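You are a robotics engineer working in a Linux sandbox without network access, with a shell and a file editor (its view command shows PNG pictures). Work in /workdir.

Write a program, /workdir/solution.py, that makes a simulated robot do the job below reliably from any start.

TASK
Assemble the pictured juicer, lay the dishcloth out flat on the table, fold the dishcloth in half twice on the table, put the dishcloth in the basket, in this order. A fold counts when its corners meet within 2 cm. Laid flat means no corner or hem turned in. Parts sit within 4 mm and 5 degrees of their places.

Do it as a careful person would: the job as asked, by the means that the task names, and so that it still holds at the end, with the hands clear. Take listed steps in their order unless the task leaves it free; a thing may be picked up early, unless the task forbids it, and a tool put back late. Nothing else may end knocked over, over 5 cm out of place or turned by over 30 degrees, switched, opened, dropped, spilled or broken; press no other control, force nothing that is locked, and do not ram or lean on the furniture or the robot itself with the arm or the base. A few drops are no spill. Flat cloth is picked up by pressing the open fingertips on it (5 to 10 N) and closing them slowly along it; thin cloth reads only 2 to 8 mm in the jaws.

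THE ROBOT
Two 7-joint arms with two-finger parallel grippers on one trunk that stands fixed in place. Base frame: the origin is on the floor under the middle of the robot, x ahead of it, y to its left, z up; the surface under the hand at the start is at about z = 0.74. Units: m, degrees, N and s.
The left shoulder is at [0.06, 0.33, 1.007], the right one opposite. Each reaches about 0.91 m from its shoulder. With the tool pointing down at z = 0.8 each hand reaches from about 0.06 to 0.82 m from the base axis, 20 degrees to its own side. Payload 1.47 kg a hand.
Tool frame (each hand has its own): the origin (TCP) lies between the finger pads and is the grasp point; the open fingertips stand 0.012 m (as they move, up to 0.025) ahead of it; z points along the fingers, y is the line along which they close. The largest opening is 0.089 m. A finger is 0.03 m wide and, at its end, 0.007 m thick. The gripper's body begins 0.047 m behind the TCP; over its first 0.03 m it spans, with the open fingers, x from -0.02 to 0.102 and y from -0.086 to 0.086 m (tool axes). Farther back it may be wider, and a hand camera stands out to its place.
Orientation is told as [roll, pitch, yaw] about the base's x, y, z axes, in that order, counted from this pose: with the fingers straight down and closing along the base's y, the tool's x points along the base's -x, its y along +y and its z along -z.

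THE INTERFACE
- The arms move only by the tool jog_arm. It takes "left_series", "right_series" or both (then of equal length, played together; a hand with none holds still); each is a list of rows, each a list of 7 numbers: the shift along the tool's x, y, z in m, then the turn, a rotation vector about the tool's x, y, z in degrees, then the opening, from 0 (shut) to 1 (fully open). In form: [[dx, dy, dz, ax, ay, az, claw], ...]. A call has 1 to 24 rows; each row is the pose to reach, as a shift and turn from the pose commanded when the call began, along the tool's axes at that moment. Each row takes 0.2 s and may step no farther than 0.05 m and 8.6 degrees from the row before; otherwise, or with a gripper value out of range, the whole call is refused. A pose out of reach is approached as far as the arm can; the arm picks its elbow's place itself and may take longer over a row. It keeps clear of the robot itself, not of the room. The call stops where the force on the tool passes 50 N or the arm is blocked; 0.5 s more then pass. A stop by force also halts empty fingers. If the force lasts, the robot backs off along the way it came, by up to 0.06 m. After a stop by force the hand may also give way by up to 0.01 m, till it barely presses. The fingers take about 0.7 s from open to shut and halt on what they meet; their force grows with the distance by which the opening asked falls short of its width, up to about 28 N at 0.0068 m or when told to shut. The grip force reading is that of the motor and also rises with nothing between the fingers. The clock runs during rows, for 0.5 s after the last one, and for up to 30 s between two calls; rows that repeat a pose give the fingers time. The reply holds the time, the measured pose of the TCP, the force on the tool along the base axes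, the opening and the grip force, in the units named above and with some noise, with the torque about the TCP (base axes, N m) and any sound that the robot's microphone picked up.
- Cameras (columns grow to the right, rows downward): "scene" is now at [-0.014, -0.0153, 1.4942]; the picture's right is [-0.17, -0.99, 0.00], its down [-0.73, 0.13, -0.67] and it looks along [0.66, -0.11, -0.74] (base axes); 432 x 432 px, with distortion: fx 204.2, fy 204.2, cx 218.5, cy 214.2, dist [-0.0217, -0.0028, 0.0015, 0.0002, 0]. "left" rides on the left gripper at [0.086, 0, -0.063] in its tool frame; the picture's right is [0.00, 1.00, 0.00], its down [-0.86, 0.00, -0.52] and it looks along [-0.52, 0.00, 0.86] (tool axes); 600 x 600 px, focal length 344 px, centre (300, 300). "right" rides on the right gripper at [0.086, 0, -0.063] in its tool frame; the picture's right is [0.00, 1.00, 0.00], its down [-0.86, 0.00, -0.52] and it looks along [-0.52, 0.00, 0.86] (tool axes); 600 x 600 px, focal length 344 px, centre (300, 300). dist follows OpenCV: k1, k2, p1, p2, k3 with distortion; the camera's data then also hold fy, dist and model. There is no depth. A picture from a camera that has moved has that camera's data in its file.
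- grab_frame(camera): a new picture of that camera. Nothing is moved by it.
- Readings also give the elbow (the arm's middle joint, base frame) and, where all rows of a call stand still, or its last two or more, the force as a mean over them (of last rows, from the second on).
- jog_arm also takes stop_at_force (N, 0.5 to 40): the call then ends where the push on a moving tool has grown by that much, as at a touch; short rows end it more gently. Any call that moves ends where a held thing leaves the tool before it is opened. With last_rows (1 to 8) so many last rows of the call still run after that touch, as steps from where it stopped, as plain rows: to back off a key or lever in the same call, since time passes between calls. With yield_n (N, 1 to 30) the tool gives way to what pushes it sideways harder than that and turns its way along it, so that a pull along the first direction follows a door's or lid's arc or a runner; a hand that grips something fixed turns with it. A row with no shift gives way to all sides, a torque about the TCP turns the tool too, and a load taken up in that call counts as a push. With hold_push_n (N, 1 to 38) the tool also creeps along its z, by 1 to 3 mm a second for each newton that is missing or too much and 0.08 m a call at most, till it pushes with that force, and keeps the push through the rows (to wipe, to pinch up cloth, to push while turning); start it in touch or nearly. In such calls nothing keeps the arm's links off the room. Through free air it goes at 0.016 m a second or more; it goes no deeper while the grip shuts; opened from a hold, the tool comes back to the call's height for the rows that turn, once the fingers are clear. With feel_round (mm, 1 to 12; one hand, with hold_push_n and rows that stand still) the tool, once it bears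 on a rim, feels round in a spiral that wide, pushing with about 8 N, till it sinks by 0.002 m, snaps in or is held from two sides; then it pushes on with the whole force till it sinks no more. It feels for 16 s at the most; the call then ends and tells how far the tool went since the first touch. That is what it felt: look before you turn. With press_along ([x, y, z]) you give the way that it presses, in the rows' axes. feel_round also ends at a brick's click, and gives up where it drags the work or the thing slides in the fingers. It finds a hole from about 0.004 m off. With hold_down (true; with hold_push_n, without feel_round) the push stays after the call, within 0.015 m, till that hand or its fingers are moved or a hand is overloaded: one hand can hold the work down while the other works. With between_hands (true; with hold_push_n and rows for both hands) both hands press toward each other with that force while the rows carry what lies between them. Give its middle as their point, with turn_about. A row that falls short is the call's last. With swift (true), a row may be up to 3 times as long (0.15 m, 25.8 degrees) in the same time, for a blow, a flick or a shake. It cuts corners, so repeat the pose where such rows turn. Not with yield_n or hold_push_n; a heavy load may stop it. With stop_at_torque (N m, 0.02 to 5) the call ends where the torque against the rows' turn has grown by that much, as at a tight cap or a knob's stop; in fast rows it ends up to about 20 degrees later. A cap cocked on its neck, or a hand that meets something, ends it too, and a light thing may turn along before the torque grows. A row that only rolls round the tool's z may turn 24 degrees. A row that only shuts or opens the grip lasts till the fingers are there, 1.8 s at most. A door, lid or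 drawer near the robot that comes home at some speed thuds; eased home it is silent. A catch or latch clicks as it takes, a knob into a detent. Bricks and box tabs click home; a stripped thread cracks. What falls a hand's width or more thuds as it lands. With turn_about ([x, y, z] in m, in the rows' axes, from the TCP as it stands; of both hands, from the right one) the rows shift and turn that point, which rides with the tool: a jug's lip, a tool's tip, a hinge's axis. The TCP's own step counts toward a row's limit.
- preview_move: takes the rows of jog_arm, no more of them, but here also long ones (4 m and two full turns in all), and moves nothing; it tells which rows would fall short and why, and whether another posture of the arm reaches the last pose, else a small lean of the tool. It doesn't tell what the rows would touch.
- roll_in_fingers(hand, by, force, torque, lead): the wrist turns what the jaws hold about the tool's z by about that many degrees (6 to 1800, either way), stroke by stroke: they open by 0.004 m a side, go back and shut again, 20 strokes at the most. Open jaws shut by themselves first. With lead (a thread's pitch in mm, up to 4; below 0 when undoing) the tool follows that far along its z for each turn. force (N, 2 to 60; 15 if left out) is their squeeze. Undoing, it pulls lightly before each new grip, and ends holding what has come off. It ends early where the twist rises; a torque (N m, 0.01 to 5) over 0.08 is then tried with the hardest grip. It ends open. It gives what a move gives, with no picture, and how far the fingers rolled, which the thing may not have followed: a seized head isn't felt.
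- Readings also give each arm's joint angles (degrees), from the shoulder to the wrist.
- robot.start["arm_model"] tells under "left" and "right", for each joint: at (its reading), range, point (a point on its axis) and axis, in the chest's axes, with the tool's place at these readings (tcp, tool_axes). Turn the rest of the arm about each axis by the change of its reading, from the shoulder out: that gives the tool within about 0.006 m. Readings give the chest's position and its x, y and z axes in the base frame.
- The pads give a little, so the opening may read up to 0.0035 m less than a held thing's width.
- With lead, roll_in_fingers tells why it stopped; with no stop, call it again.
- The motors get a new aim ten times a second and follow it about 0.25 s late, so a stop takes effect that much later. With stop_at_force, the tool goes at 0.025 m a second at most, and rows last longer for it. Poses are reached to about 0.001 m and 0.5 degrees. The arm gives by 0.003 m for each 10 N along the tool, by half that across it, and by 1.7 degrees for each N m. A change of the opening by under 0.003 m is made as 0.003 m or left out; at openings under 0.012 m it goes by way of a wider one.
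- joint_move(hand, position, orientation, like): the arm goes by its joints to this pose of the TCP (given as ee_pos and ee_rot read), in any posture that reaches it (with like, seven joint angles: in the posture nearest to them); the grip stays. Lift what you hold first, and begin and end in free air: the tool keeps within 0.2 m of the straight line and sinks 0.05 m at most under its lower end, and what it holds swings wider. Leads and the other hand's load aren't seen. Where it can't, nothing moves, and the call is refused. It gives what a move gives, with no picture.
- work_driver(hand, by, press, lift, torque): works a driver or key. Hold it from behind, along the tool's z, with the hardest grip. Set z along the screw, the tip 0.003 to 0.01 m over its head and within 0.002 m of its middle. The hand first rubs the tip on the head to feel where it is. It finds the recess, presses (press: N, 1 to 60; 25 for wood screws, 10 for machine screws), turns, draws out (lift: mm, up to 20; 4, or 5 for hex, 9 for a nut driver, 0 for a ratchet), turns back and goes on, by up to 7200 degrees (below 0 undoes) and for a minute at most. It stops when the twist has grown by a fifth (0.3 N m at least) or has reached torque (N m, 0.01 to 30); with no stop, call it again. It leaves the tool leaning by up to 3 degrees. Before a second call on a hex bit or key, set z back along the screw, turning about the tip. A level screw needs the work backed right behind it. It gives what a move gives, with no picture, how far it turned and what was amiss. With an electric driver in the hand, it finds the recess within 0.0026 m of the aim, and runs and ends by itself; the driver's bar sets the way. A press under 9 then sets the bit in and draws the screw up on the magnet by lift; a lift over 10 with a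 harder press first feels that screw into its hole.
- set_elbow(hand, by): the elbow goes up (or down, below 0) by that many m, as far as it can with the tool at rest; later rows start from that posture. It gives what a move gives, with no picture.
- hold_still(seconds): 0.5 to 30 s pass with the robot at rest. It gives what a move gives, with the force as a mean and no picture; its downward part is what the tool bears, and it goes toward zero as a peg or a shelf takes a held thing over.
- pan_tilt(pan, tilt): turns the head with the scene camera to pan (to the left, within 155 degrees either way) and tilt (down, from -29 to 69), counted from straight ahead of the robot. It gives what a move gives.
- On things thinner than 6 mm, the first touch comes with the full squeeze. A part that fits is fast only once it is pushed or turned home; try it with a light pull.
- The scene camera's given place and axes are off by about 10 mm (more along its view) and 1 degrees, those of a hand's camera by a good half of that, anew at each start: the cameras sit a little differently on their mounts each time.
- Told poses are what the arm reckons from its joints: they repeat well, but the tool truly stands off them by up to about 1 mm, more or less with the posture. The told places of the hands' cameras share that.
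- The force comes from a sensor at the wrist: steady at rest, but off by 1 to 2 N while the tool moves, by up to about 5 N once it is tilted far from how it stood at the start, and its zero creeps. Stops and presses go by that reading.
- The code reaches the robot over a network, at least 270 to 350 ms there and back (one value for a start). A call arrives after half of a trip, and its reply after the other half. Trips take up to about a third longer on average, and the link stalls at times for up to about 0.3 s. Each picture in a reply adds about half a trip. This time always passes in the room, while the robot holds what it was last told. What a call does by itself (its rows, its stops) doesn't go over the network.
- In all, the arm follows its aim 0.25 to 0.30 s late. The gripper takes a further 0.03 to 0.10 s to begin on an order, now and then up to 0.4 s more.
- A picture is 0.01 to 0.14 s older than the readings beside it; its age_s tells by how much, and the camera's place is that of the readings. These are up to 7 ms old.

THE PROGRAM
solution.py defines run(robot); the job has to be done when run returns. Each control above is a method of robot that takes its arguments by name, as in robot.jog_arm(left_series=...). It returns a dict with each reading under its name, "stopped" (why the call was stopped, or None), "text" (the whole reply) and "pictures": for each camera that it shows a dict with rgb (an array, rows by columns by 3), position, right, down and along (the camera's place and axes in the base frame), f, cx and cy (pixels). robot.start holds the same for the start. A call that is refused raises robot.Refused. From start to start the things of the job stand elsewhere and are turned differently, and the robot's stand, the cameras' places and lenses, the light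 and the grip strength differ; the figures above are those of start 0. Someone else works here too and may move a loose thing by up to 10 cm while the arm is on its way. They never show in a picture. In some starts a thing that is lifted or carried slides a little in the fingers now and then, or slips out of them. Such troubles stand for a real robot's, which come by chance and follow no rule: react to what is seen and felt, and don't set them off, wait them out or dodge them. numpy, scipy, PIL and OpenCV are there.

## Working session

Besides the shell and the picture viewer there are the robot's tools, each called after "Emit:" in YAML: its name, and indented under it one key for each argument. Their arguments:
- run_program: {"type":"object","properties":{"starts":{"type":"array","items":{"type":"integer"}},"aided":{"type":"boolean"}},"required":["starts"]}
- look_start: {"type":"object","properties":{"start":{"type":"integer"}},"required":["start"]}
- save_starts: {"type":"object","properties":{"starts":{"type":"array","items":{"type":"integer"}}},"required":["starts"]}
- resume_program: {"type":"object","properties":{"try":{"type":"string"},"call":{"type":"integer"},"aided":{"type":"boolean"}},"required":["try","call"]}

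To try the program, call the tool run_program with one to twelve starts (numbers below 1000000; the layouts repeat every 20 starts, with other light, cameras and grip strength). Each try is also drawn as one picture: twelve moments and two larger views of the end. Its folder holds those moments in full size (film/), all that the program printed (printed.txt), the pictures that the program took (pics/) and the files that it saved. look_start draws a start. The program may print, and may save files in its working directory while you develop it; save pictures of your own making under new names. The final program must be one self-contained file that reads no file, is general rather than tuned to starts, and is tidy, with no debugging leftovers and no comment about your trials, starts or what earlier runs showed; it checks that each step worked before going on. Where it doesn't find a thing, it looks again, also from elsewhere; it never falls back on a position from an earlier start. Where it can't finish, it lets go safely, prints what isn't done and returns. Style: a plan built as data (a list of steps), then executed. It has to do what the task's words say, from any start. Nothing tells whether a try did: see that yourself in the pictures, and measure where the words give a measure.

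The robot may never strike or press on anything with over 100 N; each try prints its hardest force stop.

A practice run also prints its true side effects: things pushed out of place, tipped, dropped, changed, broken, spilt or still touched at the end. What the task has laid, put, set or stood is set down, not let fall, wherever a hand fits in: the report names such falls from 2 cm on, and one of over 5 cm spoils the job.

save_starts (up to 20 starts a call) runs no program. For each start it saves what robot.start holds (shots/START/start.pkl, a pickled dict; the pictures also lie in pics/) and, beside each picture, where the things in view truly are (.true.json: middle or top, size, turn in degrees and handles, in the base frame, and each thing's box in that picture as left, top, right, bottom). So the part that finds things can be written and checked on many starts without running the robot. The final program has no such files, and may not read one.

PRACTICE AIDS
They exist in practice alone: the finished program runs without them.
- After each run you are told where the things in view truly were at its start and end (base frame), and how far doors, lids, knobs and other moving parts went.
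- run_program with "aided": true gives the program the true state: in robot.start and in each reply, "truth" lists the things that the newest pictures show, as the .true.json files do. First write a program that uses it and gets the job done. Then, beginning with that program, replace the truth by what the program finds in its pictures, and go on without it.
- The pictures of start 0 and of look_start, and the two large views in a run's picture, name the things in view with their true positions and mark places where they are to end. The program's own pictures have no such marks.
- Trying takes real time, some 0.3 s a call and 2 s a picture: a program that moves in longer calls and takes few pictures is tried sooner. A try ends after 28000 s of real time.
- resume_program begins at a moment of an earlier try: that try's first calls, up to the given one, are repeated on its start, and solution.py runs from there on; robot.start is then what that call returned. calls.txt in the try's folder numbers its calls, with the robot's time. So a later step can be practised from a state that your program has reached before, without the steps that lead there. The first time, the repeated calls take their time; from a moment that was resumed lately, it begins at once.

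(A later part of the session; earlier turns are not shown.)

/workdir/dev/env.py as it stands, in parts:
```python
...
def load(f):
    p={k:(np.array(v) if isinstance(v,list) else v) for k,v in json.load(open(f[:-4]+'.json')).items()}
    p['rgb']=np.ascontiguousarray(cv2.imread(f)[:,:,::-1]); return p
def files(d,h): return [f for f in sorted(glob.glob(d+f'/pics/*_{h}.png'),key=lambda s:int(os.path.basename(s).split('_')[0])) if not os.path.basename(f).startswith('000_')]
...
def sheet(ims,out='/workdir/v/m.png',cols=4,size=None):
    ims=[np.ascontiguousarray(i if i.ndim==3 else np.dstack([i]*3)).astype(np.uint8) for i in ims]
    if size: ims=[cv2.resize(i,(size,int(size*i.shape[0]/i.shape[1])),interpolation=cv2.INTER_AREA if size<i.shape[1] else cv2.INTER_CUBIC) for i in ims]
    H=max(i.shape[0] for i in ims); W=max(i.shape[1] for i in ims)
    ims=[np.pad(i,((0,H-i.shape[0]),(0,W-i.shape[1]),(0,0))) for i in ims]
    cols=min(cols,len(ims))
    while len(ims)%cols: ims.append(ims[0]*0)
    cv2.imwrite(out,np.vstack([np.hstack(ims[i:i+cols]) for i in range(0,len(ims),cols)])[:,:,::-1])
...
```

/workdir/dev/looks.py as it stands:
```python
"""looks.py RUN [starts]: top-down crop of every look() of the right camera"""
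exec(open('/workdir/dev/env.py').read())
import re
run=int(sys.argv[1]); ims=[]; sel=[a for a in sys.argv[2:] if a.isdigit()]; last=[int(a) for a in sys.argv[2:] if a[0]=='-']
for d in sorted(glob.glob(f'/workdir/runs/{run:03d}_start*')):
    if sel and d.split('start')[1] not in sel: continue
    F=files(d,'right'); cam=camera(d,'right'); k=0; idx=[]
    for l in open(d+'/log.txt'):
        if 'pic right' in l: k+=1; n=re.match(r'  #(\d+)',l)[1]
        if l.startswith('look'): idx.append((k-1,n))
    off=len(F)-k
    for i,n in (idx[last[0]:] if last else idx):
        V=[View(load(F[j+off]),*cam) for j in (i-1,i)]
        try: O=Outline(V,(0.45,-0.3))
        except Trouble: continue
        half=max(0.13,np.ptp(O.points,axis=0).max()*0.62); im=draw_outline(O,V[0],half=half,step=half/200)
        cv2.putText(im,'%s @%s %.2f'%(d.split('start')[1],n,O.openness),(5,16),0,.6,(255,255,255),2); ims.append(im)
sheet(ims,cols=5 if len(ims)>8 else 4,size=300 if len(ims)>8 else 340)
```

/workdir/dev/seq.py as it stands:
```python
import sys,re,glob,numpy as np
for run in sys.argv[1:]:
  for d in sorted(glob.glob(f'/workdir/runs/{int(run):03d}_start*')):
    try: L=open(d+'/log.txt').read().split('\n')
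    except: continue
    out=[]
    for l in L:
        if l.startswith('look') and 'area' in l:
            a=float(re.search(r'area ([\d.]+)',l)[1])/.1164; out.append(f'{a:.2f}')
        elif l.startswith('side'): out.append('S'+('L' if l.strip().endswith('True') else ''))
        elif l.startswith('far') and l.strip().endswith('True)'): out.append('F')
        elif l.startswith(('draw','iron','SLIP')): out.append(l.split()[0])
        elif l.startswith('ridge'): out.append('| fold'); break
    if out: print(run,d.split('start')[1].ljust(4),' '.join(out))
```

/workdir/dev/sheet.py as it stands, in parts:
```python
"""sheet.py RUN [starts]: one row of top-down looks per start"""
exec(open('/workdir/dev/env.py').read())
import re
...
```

```bash
cd /workdir; python3 dev/seq.py 59; for d in runs/059*; do echo $d $(grep -h '^aside\|^basket way' $d/log.txt) $(tail -1 $d/log.txt); grep -h 'TROUBLE\|RETRY\|SLIP\|Error' $d/log.txt | cut -c1-100; done; python3 dev/f3.py 59 | sed -E 's/F2 [^|]*\|//'
```

```text
59 121  0.42 S 0.91 F 1.00 | fold
59 123  0.41 S 0.87 F 0.99 F 0.82 F 1.01 | fold
59 124  0.40 S 0.93 F 0.98 | fold
59 126  0.42 S 0.68 SL 0.81 SL 0.80 draw 0.29 SL 0.49 S 0.74 0.76 SL 0.91 F 0.95 F 0.82 F 0.96 F 0.83 F 0.95 F 0.85 F 0.92 F 0.91 S 0.73 SL 0.95 SL 0.94 F 0.89 F 0.89 draw 0.38 SL
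59 130  0.42 S 0.95 F 0.96 F 0.99 | fold
59 132  0.43 S 0.93 F 1.01 | fold
59 133  0.45 S 0.91 F 0.99 F 1.00 | fold
59 134  0.42 S 0.84 F 0.99 | fold
59 135  0.37 S 0.28 S 0.41 S 0.36 SL 0.31 S 0.26 S 0.34 S 0.34 draw 0.34 S 0.28 S 0.22 S 0.26 S 0.27 S 0.23 draw 0.23 draw 0.24 S 0.23 S 0.24 S 0.26 draw 0.27 S 0.28 S 0.28 S
59 136  0.40 S 0.83 F 0.99 | fold
59 137  0.41 S 0.61 SL 0.91 F 0.99 | fold
59 138  0.46 S 0.93 F 1.00 | fold
runs/059_start121 aside 0.022 (4, 20) basket way 0 1 wall 1342 sim 903.1
runs/059_start123 aside 0.022 (4, 30) basket way 0 1 wall 1635 sim 1048.2
runs/059_start124 aside 0.022 (4, 20) basket way 0 1 wall 1267 sim 833.9
runs/059_start126 wall 3523 sim 2278.8
RETRY (([0.486, 0.326, 0.744]), 0, -91.0)
RETRY (([0.409, 0.161, 0.744]), 0, -90.0)
TROUBLE the dishcloth does not lie flat
TROUBLE the dishcloth does not lie flat
    undone = execute(make_plan(body, juicer, Cloth(body, juicer)), (Trouble, ValueError, robot.Refus
    if len(calls) > 2: raise RuntimeError('rounds')
RuntimeError: rounds
runs/059_start130 wall 2693 sim 1678.7
TROUBLE the dishcloth does not lie straight at the table's edge
TROUBLE the dishcloth does not lie flat
    undone = execute(make_plan(body, juicer, Cloth(body, juicer)), (Trouble, ValueError, robot.Refus
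    if len(calls) > 2: raise RuntimeError('rounds')
RuntimeError: rounds
runs/059_start132 aside 0.022 (4, 30) aside 0.022 (4, 30) basket way 0 1 wall 1394 sim 949.3
TROUBLE the right hand is held up at the table's edge
runs/059_start133 aside 0.01644507853600441 (4, 20) basket way 0 1 wall 1471 sim 964.7
runs/059_start134 aside 0.0 (4, 20) basket way 0 1 wall 1237 sim 863.2
RETRY (([0.397, 0.318, 0.744]), 0, -84.0)
runs/059_start135 wall 3957 sim 2296.1
RETRY (([0.473, 0.362, 0.744]), 0, -91.0)
RETRY (([0.421, 0.317, 0.744]), 0, -96.0)
TROUBLE the dishcloth does not lie flat
TROUBLE the dishcloth does not lie flat
    undone = execute(make_plan(body, juicer, Cloth(body, juicer)), (Trouble, ValueError, robot.Refus
    if len(calls) > 2: raise RuntimeError('rounds')
RuntimeError: rounds
runs/059_start136 aside 0.022 (4, 20) basket way 0 1 wall 1679 sim 1144.2
RETRY (([0.663, 0.125, 0.74 ]), 0, -31.0)
RETRY (([0.52 , 0.363, 0.744]), 0, -91.0)
RETRY (([0.52 , 0.362, 0.744]), 0, -90.0)
RETRY (([0.557, 0.405, 0.744]), 0, -92.0)
runs/059_start137 aside 0.0 (4, 20) basket way 0 1 wall 1518 sim 953.7
runs/059_start138 aside 0.022 (4, 30) basket way 0 1 wall 1319 sim 906.3
RETRY (([0.342, 0.353, 0.744]), 0, -87.0)
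121  sc [2 0] [-1 0] [-1 -1] [0 1] D6 | pitch 0 1 | IN [3 -5] [-2 2] [2 2] [-3 2] D10 z[7 5 1 3]
123  sc [3 4] [-2 3] [2 3] [-2 -10] D16 | pitch 0 1 | IN [2 -6] [-3 0] [1 2] [0 5] D14 z[10 3 1 2]
124  sc [-2 -3] [-1 2] [3 1] [1 2] D8 | pitch 0 1 | IN [-2 -2] [-2 -1] [6 1] [-2 1] D9 z[6 4 1 3]
132  sc [2 0] [-1 -3] [-3 0] [2 4] D8 | pitch 0 1 | IN [3 4] [-3 6] [-2 0] [2 -10] D17 z[1 2 3 3]
133  sc [4 1] [-5 0] [-2 -1] [3 1] D10 | pitch 0 1 | IN [2 -1] [-5 0] [3 -2] [0 3] D9 z[10 6 4 4]
134  sc [2 1] [1 0] [0 -2] [-2 0] D10 | pitch 0 1 | IN [-3 -11] [-2 1] [5 3] [0 8] D20 z[7 8 1 3]
136  sc [2 2] [-1 4] [4 3] [-5 -9] D16 | pitch 0 1 | IN [-2 -7] [-3 -4] [7 2] [-2 9] D18 z[11 4 1 4]
137  sc [1 -4] [-2 1] [1 -1] [0 5] D10 | pitch 0 1 | IN [1 -8] [-2 -5] [3 8] [-3 5] D17 z[5 3 1 3]
138  sc [3 2] [-1 0] [-1 -1] [0 -1] D10 | pitch 0 1 | IN [1 -5] [-3 2] [3 0] [0 3] D8 z[7 6 1 4]
```

```bash
cd /workdir; python3 dev/looks.py 59 135
```

```text
(no output)
```

View /workdir/v/m.png

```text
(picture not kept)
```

```bash
cd /workdir; python3 dev/sides.py 59 | grep -E '^59 (135|126|137)' | cut -c1-170
```

```text
59 126 merit 0.487 L [ 0.4 -0.3] R [ 0.61 -0.42] dir -30 apart 0.24 r 0.34 side 0.09 span 0.25 area 0.42->0.68
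59 126 merit 0.371 L [ 0.55 -0.22] R [ 0.51 -0.53] dir -97 apart 0.31 r 0.50 side 0.30 span 0.32 area 0.68->0.81
59 126 merit 0.364 L [ 0.55 -0.18] R [ 0.59 -0.5 ] dir -84 apart 0.32 r 0.52 side 0.29 span 0.32 area 0.81->0.80
59 126 merit 0.172 L [ 0.41 -0.21] R [ 0.37 -0.56] dir -97 apart 0.36 r 0.37 side 0.31 span 0.4 area 0.29->0.49
59 126 merit 0.139 L [ 0.39 -0.13] R [ 0.53 -0.35] dir -58 apart 0.26 r 0.39 side 0.22 span 0.22 area 0.49->0.74
59 126 merit 0.36  L [ 0.29 -0.22] R [ 0.3  -0.54] dir -88 apart 0.32 r 0.25 side 0.23 span 0.35 area 0.76->0.91
59 126 merit 0.059 L [ 0.28 -0.18] R [ 0.52 -0.15] dir 8 apart 0.24 r 0.27 side 0.06 span 0.23 area 0.91->0.73
59 126 merit 0.2   L [ 0.5  -0.18] R [ 0.55 -0.5 ] dir -80 apart 0.33 r 0.46 side 0.29 span 0.36 area 0.73->0.95
59 126 merit 0.586 L [ 0.59 -0.19] R [ 0.57 -0.58] dir -92 apart 0.39 r 0.55 side 0.36 span 0.37 area 0.95->0.94
59 126 merit 0.353 L [ 0.46 -0.14] R [ 0.54 -0.46] dir -75 apart 0.33 r 0.44 side 0.29 span 0.39 area 0.38->0.94
59 135 merit 0.616 L [ 0.44 -0.12] R [ 0.63 -0.25] dir -35 apart 0.23 r 0.43 side 0.15 span 0.43 area 0.37->0.28 meet
59 135 merit 0.059 L [ 0.3  -0.02] R [0.54 0.02] dir 11 apart 0.25 r 0.39 side 0.10 span 0.42 area 0.28->0.41 meet
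59 135 merit 0.228 L [ 0.28 -0.05] R [ 0.47 -0.21] dir -41 apart 0.25 r 0.36 side 0.21 span 0.42 area 0.41->0.36
59 135 merit 0.037 L [0.58 0.09] R [ 0.62 -0.12] dir -78 apart 0.22 r 0.67 side 0.21 span 0.42 area 0.36->0.31
59 135 merit 0.22  L [ 0.31 -0.01] R [0.56 0.07] dir 18 apart 0.26 r 0.40 side 0.09 span 0.42 area 0.31->0.26 meet
59 135 merit 0.186 L [ 0.35 -0.04] R [0.57 0.05] dir 21 apart 0.24 r 0.41 side 0.06 span 0.42 area 0.26->0.34 meet
59 135 merit 0.228 L [0.28 0.01] R [0.61 0.04] dir 5 apart 0.32 r 0.40 side 0.15 span 0.42 area 0.34->0.34 meet
59 135 merit 0.206 L [ 0.34 -0.13] R [ 0.55 -0.13] dir 1 apart 0.21 r 0.34 side 0.07 span 0.42 area 0.34->0.28
59 135 merit 0.032 L [ 0.31 -0.03] R [ 0.57 -0.01] dir 4 apart 0.26 r 0.39 side 0.12 span 0.42 area 0.28->0.22 meet
59 135 merit 0.087 L [ 0.27 -0.06] R [ 0.58 -0.15] dir -16 apart 0.32 r 0.34 side 0.19 span 0.42 area 0.22->0.26
59 135 merit 0.096 L [ 0.3  -0.04] R [0.63 0.  ] dir 7 apart 0.33 r 0.38 side 0.13 span 0.42 area 0.26->0.27 meet
59 135 merit 0.077 L [ 0.27 -0.01] R [ 0.5 -0. ] dir 3 apart 0.23 r 0.38 side 0.13 span 0.42 area 0.27->0.23 meet
59 135 merit 0.066 L [ 0.27 -0.  ] R [ 0.57 -0.03] dir -5 apart 0.30 r 0.39 side 0.17 span 0.42 area 0.24->0.23 meet
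59 135 merit 0.029 L [ 0.33 -0.08] R [ 0.59 -0.13] dir -11 apart 0.27 r 0.37 side 0.14 span 0.42 area 0.23->0.24
59 135 merit 0.07  L [ 0.31 -0.05] R [ 0.53 -0.14] dir -23 apart 0.24 r 0.37 side 0.17 span 0.42 area 0.24->0.26
59 135 merit 0.153 L [0.37 0.01] R [ 0.61 -0.02] dir -7 apart 0.24 r 0.46 side 0.14 span 0.42 area 0.27->0.28 meet
59 135 merit 0.077 L [ 0.31 -0.09] R [ 0.59 -0.1 ] dir -2 apart 0.28 r 0.35 side 0.12 span 0.42 area 0.28->0.28
59 135 merit 0.084 L [0.32 0.  ] R [ 0.61 -0.15] dir -28 apart 0.32 r 0.42 side 0.23 span 0.42 area 0.28->0.28
59 137 merit 0.248 L [ 0.34 -0.14] R [ 0.57 -0.22] dir -18 apart 0.24 r 0.33 side 0.12 span 0.28 area 0.41->0.61
59 137 merit 0.527 L [ 0.24 -0.06] R [ 0.4  -0.38] dir -64 apart 0.37 r 0.33 side 0.30 span 0.37 area 0.61->0.91
```

```bash
cd /workdir; awk '/^STEP lay the/{f=1} f' runs/059_start135/log.txt | sed -E 's/\[\(.*\)\] //' | cut -c1-250 | sed -n 14,52p
```

```text
frame [-0.1902 -0.0275 -0.2732 -0.0322] [0.0137 0.008  0.0061 0.005 ] 0.0334
frame [-0.1902 -0.0275 -0.2732 -0.0322] [0.0137 0.008  0.0061 0.005 ] 0.0334
far None None
side 0.616 [ 0.44   -0.1204] 0 [ 0.6281 -0.2505] 0 0.3879369916483328 False
  #214 473.9 joint 0  r [0.6142, -0.2636, 1.0226] [1.7, -0.1, 168.0] F[1.0, 0.0, 0.1] w0.0888   
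  #215 476.0 jog_a 6  r [0.6146, -0.263, 0.8438] [1.9, -0.1, 168.1] F[0.0, -0.1, 0.7] w0.0423   
  #216 pic right
below right [ 0.6281 -0.2505] (([ 0.6266, -0.2491]), (0.39)) ('CLOTH', [[0.625, -0.249, 0.741], [0.574, -0.412, 0.741], [0.396, -0.264, 0.743], [0.439, -0.12, 0.741]], 0.39, 0.801)
  #217 478.3 jog_a 5  r [0.6131, -0.2617, 0.7761] [1.9, -0.1, 169.7] F[0.0, -0.1, 0.5] w0.0423   
  #218 483.3 jog_a 21 {'hold_push_n': 8} r [0.6109, -0.2818, 0.7691] [2.0, 0.3, 169.6] F[0.51, 0.25, 6.69] w0.002   
  #219 484.6 jog_a 2  r [0.6093, -0.2832, 0.7737] [2.2, 0.2, 169.6] F[-0.2, -0.1, 0.1] w0.002   
pinched ('CLOTH', [[0.64, -0.26, 0.746], [0.57, -0.415, 0.741], [0.404, -0.265, 0.741], [0.437, -0.119, 0.741]], 0.4, 0.801)
  #220 486.2 jog_a 4  r [0.6096, -0.2966, 0.7906] [-29.4, -4.9, 171.3] F[-0.5, 0.3, 0.8] w0.002   
  #221 492.6 jog_a 24  l [0.4377, -0.1387, 0.9402] [2.0, -0.2, 136.3] F[0.3, 0.3, 0.1] w0.0423   
  #222 494.0 jog_a 3  l [0.4376, -0.1393, 0.8449] [2.0, 0.0, 136.3] F[0.3, -0.2, 0.1] w0.0423   
  #223 pic left
below left [ 0.44   -0.1204] (([ 0.4388, -0.1193]), (0.89)) ('CLOTH', [[0.643, -0.254, 0.741], [0.57, -0.415, 0.741], [0.404, -0.265, 0.741], [0.436, -0.119, 0.741]], 0.41, 0.801)
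  #224 496.3 jog_a 5  l [0.4373, -0.1379, 0.7761] [2.0, -0.1, 138.4] F[0.3, -0.1, 0.2] w0.0423   
  #225 501.5 jog_a 21 {'hold_push_n': 8} l [0.4257, -0.1544, 0.7657] [2.0, 0.2, 138.5] F[1.63, 1.78, 8.19] w0.0024   
  #226 502.8 jog_a 2  l [0.4236, -0.1532, 0.7728] [2.1, -0.2, 138.4] F[0.2, 0.2, 0.0] w0.0024   
pinched ('CLOTH', [[0.643, -0.254, 0.741], [0.57, -0.415, 0.741], [0.404, -0.265, 0.741], [0.413, -0.146, 0.748]], 0.39, 0.801)
  #227 507.2 jog_a 18  l [0.3767, -0.0925, 1.1523] [9.1, 6.3, 145.6] F[0.19, 0.43, 0.07] w0.0024 r [0.551, -0.2322, 1.1505] [-26.4, -3.7, 146.1] F[-0.46, -0.24, 0.26] w0.002   
  #228 508.5 hold_ 0 {'seconds': 0.5} l [0.3768, -0.0925, 1.1523] [9.1, 6.3, 145.6] F[0.37, 0.27, -0.17] w0.0024   
hung 0.21804734731820488 0.1718205588539698 ('CLOTH', [[0.552, -0.144, 0.967], [0.56, -0.198, 0.923], [0.494, -0.205, 0.82], [0.366, -0.09, 1.127]], 0.15, 1.144)
  #229 512.1 jog_a 11 {'stop_at_force': 3} l [0.3297, -0.0585, 1.153] [4.9, 3.8, 145.7] F[0.9, 1.4, 0.0] w0.0024 r [0.5959, -0.2576, 1.1524] [-26.2, -4.7, 147.5] F[1.4, 3.7, 3.9] w0.0032 STOP stopped in row 8 (right hand): force  
  #230 513.4 hold_ 0 {'seconds': 0.5} l [0.3292, -0.0614, 1.1525] [5.0, 3.6, 145.5] F[0.56, -0.01, -0.28] w0.0024   
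stretched 0.328449955069203 0.07829577964404422 ('CLOTH', [[0.277, -0.047, 0.915], [0.399, -0.187, 0.741], [0.293, -0.034, 0.768], [0.319, -0.057, 1.127]], 0.15, 1.144)
  #231 516.2 jog_a 5 {'stop_at_force': 3} l [0.2927, -0.0422, 1.1552] [2.3, 1.4, 145.1] F[0.6, 0.1, -0.5] w0.0024 r [0.6356, -0.2968, 1.1528] [-26.4, -2.7, 145.1] F[-0.4, 0.1, 0.3] w0.0032   
  #232 517.5 hold_ 0 {'seconds': 0.5} l [0.2928, -0.0424, 1.1553] [2.3, 1.4, 145.1] F[0.52, 0.06, -0.48] w0.0024   
stretched 0.42629147912282667 0.13006786969394596 ('CLOTH', [[0.252, -0.024, 0.912], [0.388, -0.177, 0.741], [0.275, -0.002, 0.769], [0.282, -0.036, 1.131]], 0.15, 1.146)
  #233 521.9 jog_a 18  l [0.6698, -0.0294, 1.0471] [-12.9, 7.2, 89.0] F[0.66, -0.14, -0.34] w0.0024 r [0.6767, -0.4538, 1.0518] [-0.2, 0.2, 89.8] F[0.19, -0.14, 0.17] w0.0032   
over 0.344 ('CLOTH', [[0.712, -0.005, 0.804], [0.469, -0.15, 0.742], [0.559, -0.003, 0.741], [0.675, -0.022, 1.023]], 0.3, 1.04)
  #234 526.4 jog_a 18  l [0.3325, -0.0288, 0.775] [0.1, 0.2, 90.0] F[0.7, 0.0, -0.5] w0.0024 r [0.3334, -0.452, 0.774] [-0.3, 0.3, 89.8] F[-0.5, -0.4, 0.1] w0.0032   
laid ('CLOTH', [[0.551, 0.01, 0.773], [0.442, -0.146, 0.741], [0.508, -0.001, 0.741], [0.332, -0.018, 0.751]], 0.28, 0.79)
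  #235 531.6 jog_a 20  l [0.2614, -0.0296, 0.7753] [0.1, 0.2, 90.0] F[0.5, -0.2, -0.1] w0.0416 r [0.2665, -0.4526, 0.7739] [0.0, 0.1, 89.7] F[0.1, -0.1, 0.0] w0.0032  right hand OOR: row 19 (row 19: the arm would meet the robot's body; short by 0.003
  #236 533.2 jog_a 4  l [0.2621, -0.029, 0.8352] [0.0, 0.3, 90.0] F[0.4, -0.2, 0.1] w0.0416 r [0.2665, -0.4523, 0.8344] [-0.1, 0.0, 89.7] F[0.0, -0.2, 0.3] w0.0032   
released ('CLOTH', [[0.552, 0.011, 0.772], [0.442, -0.146, 0.741], [0.508, -0.001, 0.741], [0.303, -0.024, 0.751]], 0.29, 0.789)
  #237 535.9 jog_a 9  l [0.2628, -0.0284, 1.1212] [0.2, 0.2, 89.9] F[0.6, 0.1, -0.2] w0.0416   
  #238 538.6 joint 0  l [0.3009, 0.55, 1.1199] [0.0, 0.2, 179.9] F[0.6, 0.1, -0.1] w0.0416   
```

```bash
cd /workdir; grep -h '^pinched' runs/059_start135/log.txt | sed -E "s/ \('CLOTH.*//" | cut -c9-60 | tr '\n' ' '; echo; for d in runs/059* runs/056*; do echo $d $(grep -h '^pinched' $d/log.txt | grep -oE "'right', [0-9.]+" | cut -d' ' -f2 | head -8 | tr '\n' ' ') L $(grep -h '^pinched' $d/log.txt | grep -oE "'left', [0-9.]+" | cut -d' ' -f2 | head -6| tr '\n' ' '); done
```

```text
[('right', 0.002)] [('left', 0.0024)] [('right', 0.0027)] [('left', 0.0)] [('left', 0.0036)] [('right', 0.0027)] [('left', 0.0032)] [('right', 0.0027)] [('left', 0.002)] [('right', 0.0032)] [('left', 0.002)] [('right', 0.0032)] [('left', 0.004)] [('right', 0.0032)] [('left', 0.0036)] [('right', 0.0032)] [('right', 0.0032)] [('left', 0.0032)] [('right', 0.0032)] [('left', 0.0027)] [('right', 0.0032)] [('left', 0.0027)] [('right', 0.0032)] [('left', 0.0027)] [('right', 0.0032)] [('left', 0.0024)] [('right', 0.0032)] [('right', 0.0032)] [('right', 0.0032)] [('left', 0.0032)] [('right', 0.0032)] [('left', 0.0036)] [('right', 0.0032)] [('left', 0.004)] [('right',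 0.0032)] [('right', 0.0032)] [('left', 0.002)] [('right', 0.0032)] [('left', 0.0036)] [('right', 0.0032)] [('left', 0.0036)] 
runs/059_start121 0.0027 0.0027 0.0023 L 0.0027 0.0027 0.0027
runs/059_start123 0.0028 0.0028 0.0025 0.0025 0.0025 L 0.0028 0.0025 0.0025 0.0028 0.0031
runs/059_start124 0.0027 0.0027 0.0023 L 0.0027 0.0027 0.0027
runs/059_start126 0.0033 0.003 0.0019 0.003 0.003 0.003 0.003 0.003 L 0.003 0.0022 0.0044 0.0033 0.0022 0.0033
runs/059_start130 0.0029 0.0029 0.0024 0.0029 0.0067 0.0096 0.0032 0.0065 L 0.0029 0.0029 0.0024 0.0029 0.0029 0.0024
runs/059_start132 0.0029 0.0023 0.002 L 0.0023 0.0023 0.0023
runs/059_start133 0.0023 0.0023 0.0023 0.0029 L 0.0023 0.0029 0.0029 0.0029
runs/059_start134 0.0024 0.0024 0.0029 L 0.0024 0.0024 0.0024
runs/059_start135 0.002 0.0027 0.0027 0.0027 0.0032 0.0032 0.0032 0.0032 L 0.0024 0.0 0.0036 0.0032 0.002 0.002
runs/059_start136 0.0032 0.0024 0.0028 L 0.0024 0.0024 0.0028
runs/059_start137 0.0032 0.0023 0.0023 0.0023 L 0.0023 0.0032 0.0023 0.0029
runs/059_start138 0.0023 0.0023 0.0027 L 0.0027 0.0027 0.0027
runs/056_start100 0.0038 0.0029 0.0029 0.0026 L 0.0029 0.0029 0.0029 0.0029
runs/056_start102 0.0028 0.0028 0.0028 L 0.0024 0.0028 0.0024
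runs/056_start105 0.0028 0.0028 0.0028 L 0.0024 0.0028 0.0028
runs/056_start106 0.0032 0.0029 0.0024 0.0024 0.0019 0.0024 0.0024 0.0024 L 0.0024 0.0024 0.0029 0.0029 0.0024 0.0019
runs/056_start107 0.0028 0.0028 0.0024 0.0028 0.0028 L 0.0028 0.0032 0.0041 0.0024 0.0028
runs/056_start108 L
runs/056_start109 0.0028 0.0024 0.0028 L 0.0024 0.0024 0.0028
runs/056_start111 0.0032 0.0023 0.0023 L 0.0023 0.0023 0.0023
runs/056_start112 0.0029 0.0023 0.0023 0.0023 L 0.0023 0.0023 0.0023 0.0023
runs/056_start114 0.0025 0.0028 0.0025 0.0025 0.0068 0.0031 0.0037 0.0025 L 0.0028 0.0025 0.0028 0.0028 0.0031 0.0037
runs/056_start115 0.0044 0.0023 0.0027 0.0023 0.0023 0.0023 0.0023 0.0021 L 0.0023 0.0023 0.0023 0.0027 0.0032 0.0032
runs/056_start119 0.0027 0.0027 0.0025 0.0027 L 0.0025 0.0027 0.0025 0.0025
```

```bash
cd /workdir; awk '/^STEP lay the/{f=1} f' runs/059_start135/log.txt | sed -E 's/\[\(.*\)\] //' | cut -c1-230 | sed -n 53,100p | grep -v '^frame\|pic right'; grep -n '#229 \|#231 ' runs/059_start135/log.txt | cut -c200-600; sed -n '229,231p' runs/059_start135/calls.txt | cut -c1-300
```

```text
  #239 541.2 jog_a 9  r [0.2657, -0.4514, 1.1] [-0.2, 0.3, 89.8] F[-0.5, -0.6, 1.1] w0.0032   
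  #240 545.6 joint 0  r [0.4474, -0.3403, 1.0996] [-0.1, 16.1, 179.9] F[0.1, -1.0, 0.4] w0.0032   
  #241 551.8 jog_a 3  r [0.4472, -0.34, 1.1] [0.0, 16.1, 180.0] F[-0.16, -0.58, 0.17] w0.0032   
  #243 554.0 joint 0  r [0.5447, -0.1796, 1.0705] [0.3, -0.1, 179.8] F[0.2, -0.6, 0.7] w0.0027   
look ('OUT area 0.0324 whole 1 askew 14', [(0.421, -0.144, 0.53), (0.584, -0.141, 0.2), (0.596, -0.132, 0.41), (0.541, 0.033, 0.3), (0.301, -0.024, 0.31)], ('CLOTH', [[0.552, 0.011, 0.772], [0.442, -0.146, 0.741], [0.508, -0.001, 
  #245 556.2 jog_a 3  r [0.5447, -0.1799, 1.0896] [-0.2, 0.2, 179.9] F[-0.1, -0.3, 0.3] w0.0027   
  #246 558.3 joint 0  r [0.78, -0.3313, 1.0879] [-0.2, 41.1, 180.0] F[-0.1, -0.8, -0.5] w0.0027   
  #248 560.4 joint 0  r [0.7504, -0.1729, 1.0784] [0.0, 46.1, 179.7] F[0.1, -0.6, 0.2] w0.0027   
basket 0.765150785446167 Basket(centre=([ 0.885, -0.252]), yaw=-75)
far None None
side 0.059 [ 0.3009 -0.0243] 0 [0.5443 0.0235] 1 0.0 False
  #250 564.5 joint 0  r [0.5295, 0.0091, 1.0226] [2.0, -18.0, 172.9] F[0.3, -0.6, -0.4] w0.0027   
  #251 566.5 jog_a 6  r [0.5284, 0.0107, 0.8474] [2.1, -17.9, 173.2] F[0.0, 0.7, 0.4] w0.0027   
below right [0.5443 0.0235] (([0.5337, 0.0131]), (0.38)) ('CLOTH', [[0.552, 0.011, 0.772], [0.442, -0.146, 0.741], [0.508, -0.001, 0.741], [0.303, -0.024, 0.751]], 0.29, 0.789)
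  #253 568.9 jog_a 5  r [0.5163, -0.0093, 0.7794] [2.1, -17.9, 171.3] F[-0.2, 0.1, 1.5] w0.0027   
  #254 574.0 jog_a 21 {'hold_push_n': 8} r [0.5142, -0.0285, 0.773] [1.5, -17.6, 171.6] F[0.22, 1.9, 7.73] w0.0027   
  #255 575.2 jog_a 2  r [0.5131, -0.0309, 0.7774] [1.9, -17.8, 171.3] F[0.2, 0.4, 0.6] w0.0027   
pinched ('CLOTH', [[0.54, -0.007, 0.761], [0.44, -0.157, 0.741], [0.505, -0.022, 0.741], [0.312, -0.019, 0.752]], 0.28, 0.779)
  #256 577.2 jog_a 5  r [0.5052, -0.043, 0.7905] [-29.7, -4.2, 172.4] F[-0.2, 0.2, 0.2] w0.0027   
  #257 582.7 jog_a 23  l [0.3146, -0.0383, 0.8445] [1.8, 0.1, -169.8] F[0.6, 0.1, -0.3] w0.0416   
  #258 pic left
below left [ 0.3009 -0.0243] (([ 0.3072, -0.0202]), (0.59)) ('CLOTH', [[0.55, -0.003, 0.759], [0.44, -0.157, 0.741], [0.506, -0.021, 0.741], [0.312, -0.019, 0.752]], 0.28, 0.778)
  #259 585.8 jog_a 5  l [0.3186, -0.0346, 0.7759] [1.9, 0.0, -176.7] F[0.6, 0.0, 0.0] w0.0416   
  #260 590.8 jog_a 21 {'hold_push_n': 8} l [0.3214, -0.0565, 0.7661] [2.2, 0.5, -176.3] F[0.54, 2.13, 7.72] w0.0012   
  #261 592.0 jog_a 2  l [0.3195, -0.0559, 0.7746] [2.1, 0.2, -176.5] F[0.5, -0.2, 0.0] w0.0 STOP stopped in row 2 (left hand): the held thing left the tool  
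  #262 593.2 jog_a 2  l [0.3196, -0.0558, 0.7756] [2.1, 0.2, -176.4] F[0.6, -0.2, 0.0] w0.0   
pinched ('CLOTH', [[0.547, -0.001, 0.756], [0.44, -0.157, 0.741], [0.506, -0.021, 0.741], [0.303, -0.049, 0.743]], 0.29, 0.776)
  #263 595.2 jog_a 4  l [0.3196, -0.0558, 0.7755] [2.1, 0.2, -176.4] F[0.54, -0.14, -0.13] w0.0416   
  #264 596.6 jog_a 2  l [0.3186, -0.0349, 0.8435] [2.2, 0.2, -176.4] F[0.3, -0.1, -0.1] w0.0416   
  #265 pic left
below left [ 0.3072 -0.0202] (([ 0.3049, -0.0529]), (0.82)) ('CLOTH', [[0.547, -0.001, 0.756], [0.44, -0.157, 0.741], [0.506, -0.021, 0.741], [0.302, -0.053, 0.745]], 0.29, 0.776)
  #266 599.0 jog_a 5  l [0.3218, -0.071, 0.7752] [2.1, 0.3, -160.7] F[0.3, 0.0, 0.2] w0.0416   
  #267 604.0 jog_a 21 {'hold_push_n': 8} l [0.3301, -0.0911, 0.7671] [2.2, 0.5, -160.5] F[-0.64, 1.8, 7.96] w0.0036   
  #268 605.2 jog_a 2  l [0.3283, -0.0896, 0.7742] [2.1, 0.2, -160.6] F[0.5, -0.2, -0.2] w0.0036   
pinched ('CLOTH', [[0.537, -0.001, 0.756], [0.44, -0.157, 0.741], [0.506, -0.021, 0.741], [0.322, -0.075, 0.741]], 0.26, 0.778)
  #269 610.7 jog_a 19  l [0.3808, -0.1209, 1.1535] [18.8, 7.0, 160.9] F[0.46, -0.02, -0.44] w0.0036 r [0.542, -0.2029, 1.1494] [-33.4, 3.7, 158.7] F[-0.36, 0.03, 0.13] w0.0027   
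  #270 612.0 hold_ 0 {'seconds': 0.5} l [0.381, -0.1208, 1.1533] [18.8, 7.0, 161.0] F[0.45, 0.17, -0.32] w0.0036   
hung 0.17679959092230646 0.36903664544576265 ('CLOTH', [[0.44, -0.082, 0.955], [0.383, -0.139, 0.741], [0.474, -0.16, 0.818], [0.385, -0.122, 1.113]], 0.11, 1.154)
  #271 617.6 jog_a 13 {'stop_at_force': 3} l [0.2679, -0.0822, 1.1535] [11.8, 4.2, 160.6] F[0.5, 0.0, -0.6] w0.0036 r [0.6557, -0.2447, 1.1496] [-33.4, 3.6, 158.7] F[-0.6, 0.0, 0.4] w0.0027   
  #272 619.0 hold_ 0 {'seconds': 0.5} l [0.2681, -0.0824, 1.1535] [11.7, 4.2, 160.6] F[0.6, -0.13, -0.58] w0.0036   
stretched 0.41999999999999993 0.12430198046566471 ('CLOTH', [[0.331, -0.037, 0.955], [0.256, -0.068, 0.718], [0.357, -0.12, 0.816], [0.272, -0.079, 1.113]], 0.11, 1.153)
pped in row 8 (right hand): force  

229 512.1 s jog_arm
230 513.4 s hold_still
231 516.2 s jog_arm
```

```bash
cd /workdir; ls runs/059_start135/pics | grep right | head -30 | tr '\n' ' '; cat dev/sheet.py | head -12; python3 - <<'EOF'
exec(open('/workdir/dev/env.py').read())
d='/workdir/runs/059_start135'; F=files(d,'right')
sel=F[10:18]; ims=[]
for f in sel:
    im=load(f)['rgb'].copy(); cv2.putText(im,f.split('/')[-1],(5,26),0,.9,(255,255,255),2); ims.append(im)
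sheet(ims,cols=4,size=380)
EOF
```

```text
000_right.json 000_right.png 229_right.json 229_right.png 231_right.json 231_right.png 233_right.json 233_right.png 235_right.json 235_right.png 237_right.json 237_right.png 240_right.json 240_right.png 244_right.json 244_right.png 246_right.json 246_right.png 249_right.json 249_right.png 251_right.json 251_right.png 254_right.json 254_right.png 283_right.json 283_right.png 285_right.json 285_right.png 288_right.json 288_right.png """sheet.py RUN [starts]: one row of top-down looks per start"""
exec(open('/workdir/dev/env.py').read())
import re
run=int(sys.argv[1]); rows=[]; sel=[a for a in sys.argv[2:] if a.isdigit()]; S=int(next((a[1:] for a in sys.argv[2:] if a[0]=='s'),200)); skip=int(next((a[1:] for a in sys.argv[2:] if a[0]=='k'),0))
for d in sorted(glob.glob(f'/workdir/runs/{run:03d}_start*'),key=lambda d:int(d.split('start')[1])):
    if sel and d.split('start')[1] not in sel: continue
    F=files(d,'right'); cam=camera(d,'right'); k=0; idx=[]
    for l in open(d+'/log.txt'):
        if 'pic right' in l: k+=1; n=re.match(r'  #(\d+)',l)[1]
        if l.startswith('look'): idx.append([k-1,n,l,None])
        if l.startswith('side') and idx: idx[-1][3]=[float(x) for x in re.findall(r'-?\d+\.\d*',l)[1:5]]
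    off=len(F)-k; ims=[]
```

View /workdir/v/m.png

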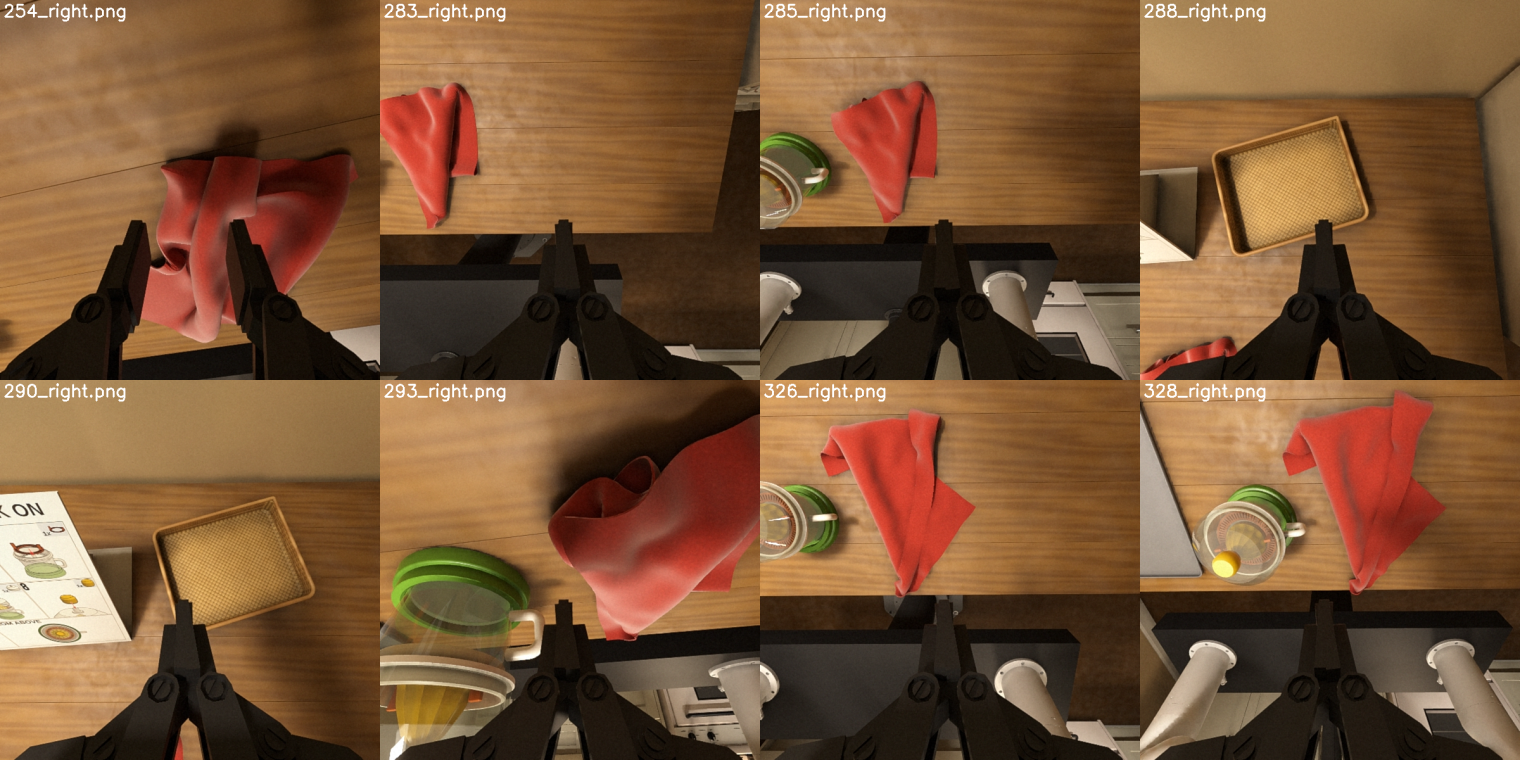

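```bash
cd /workdir; python3 dev/looks.py 59 126
```

```text
(no output)
```

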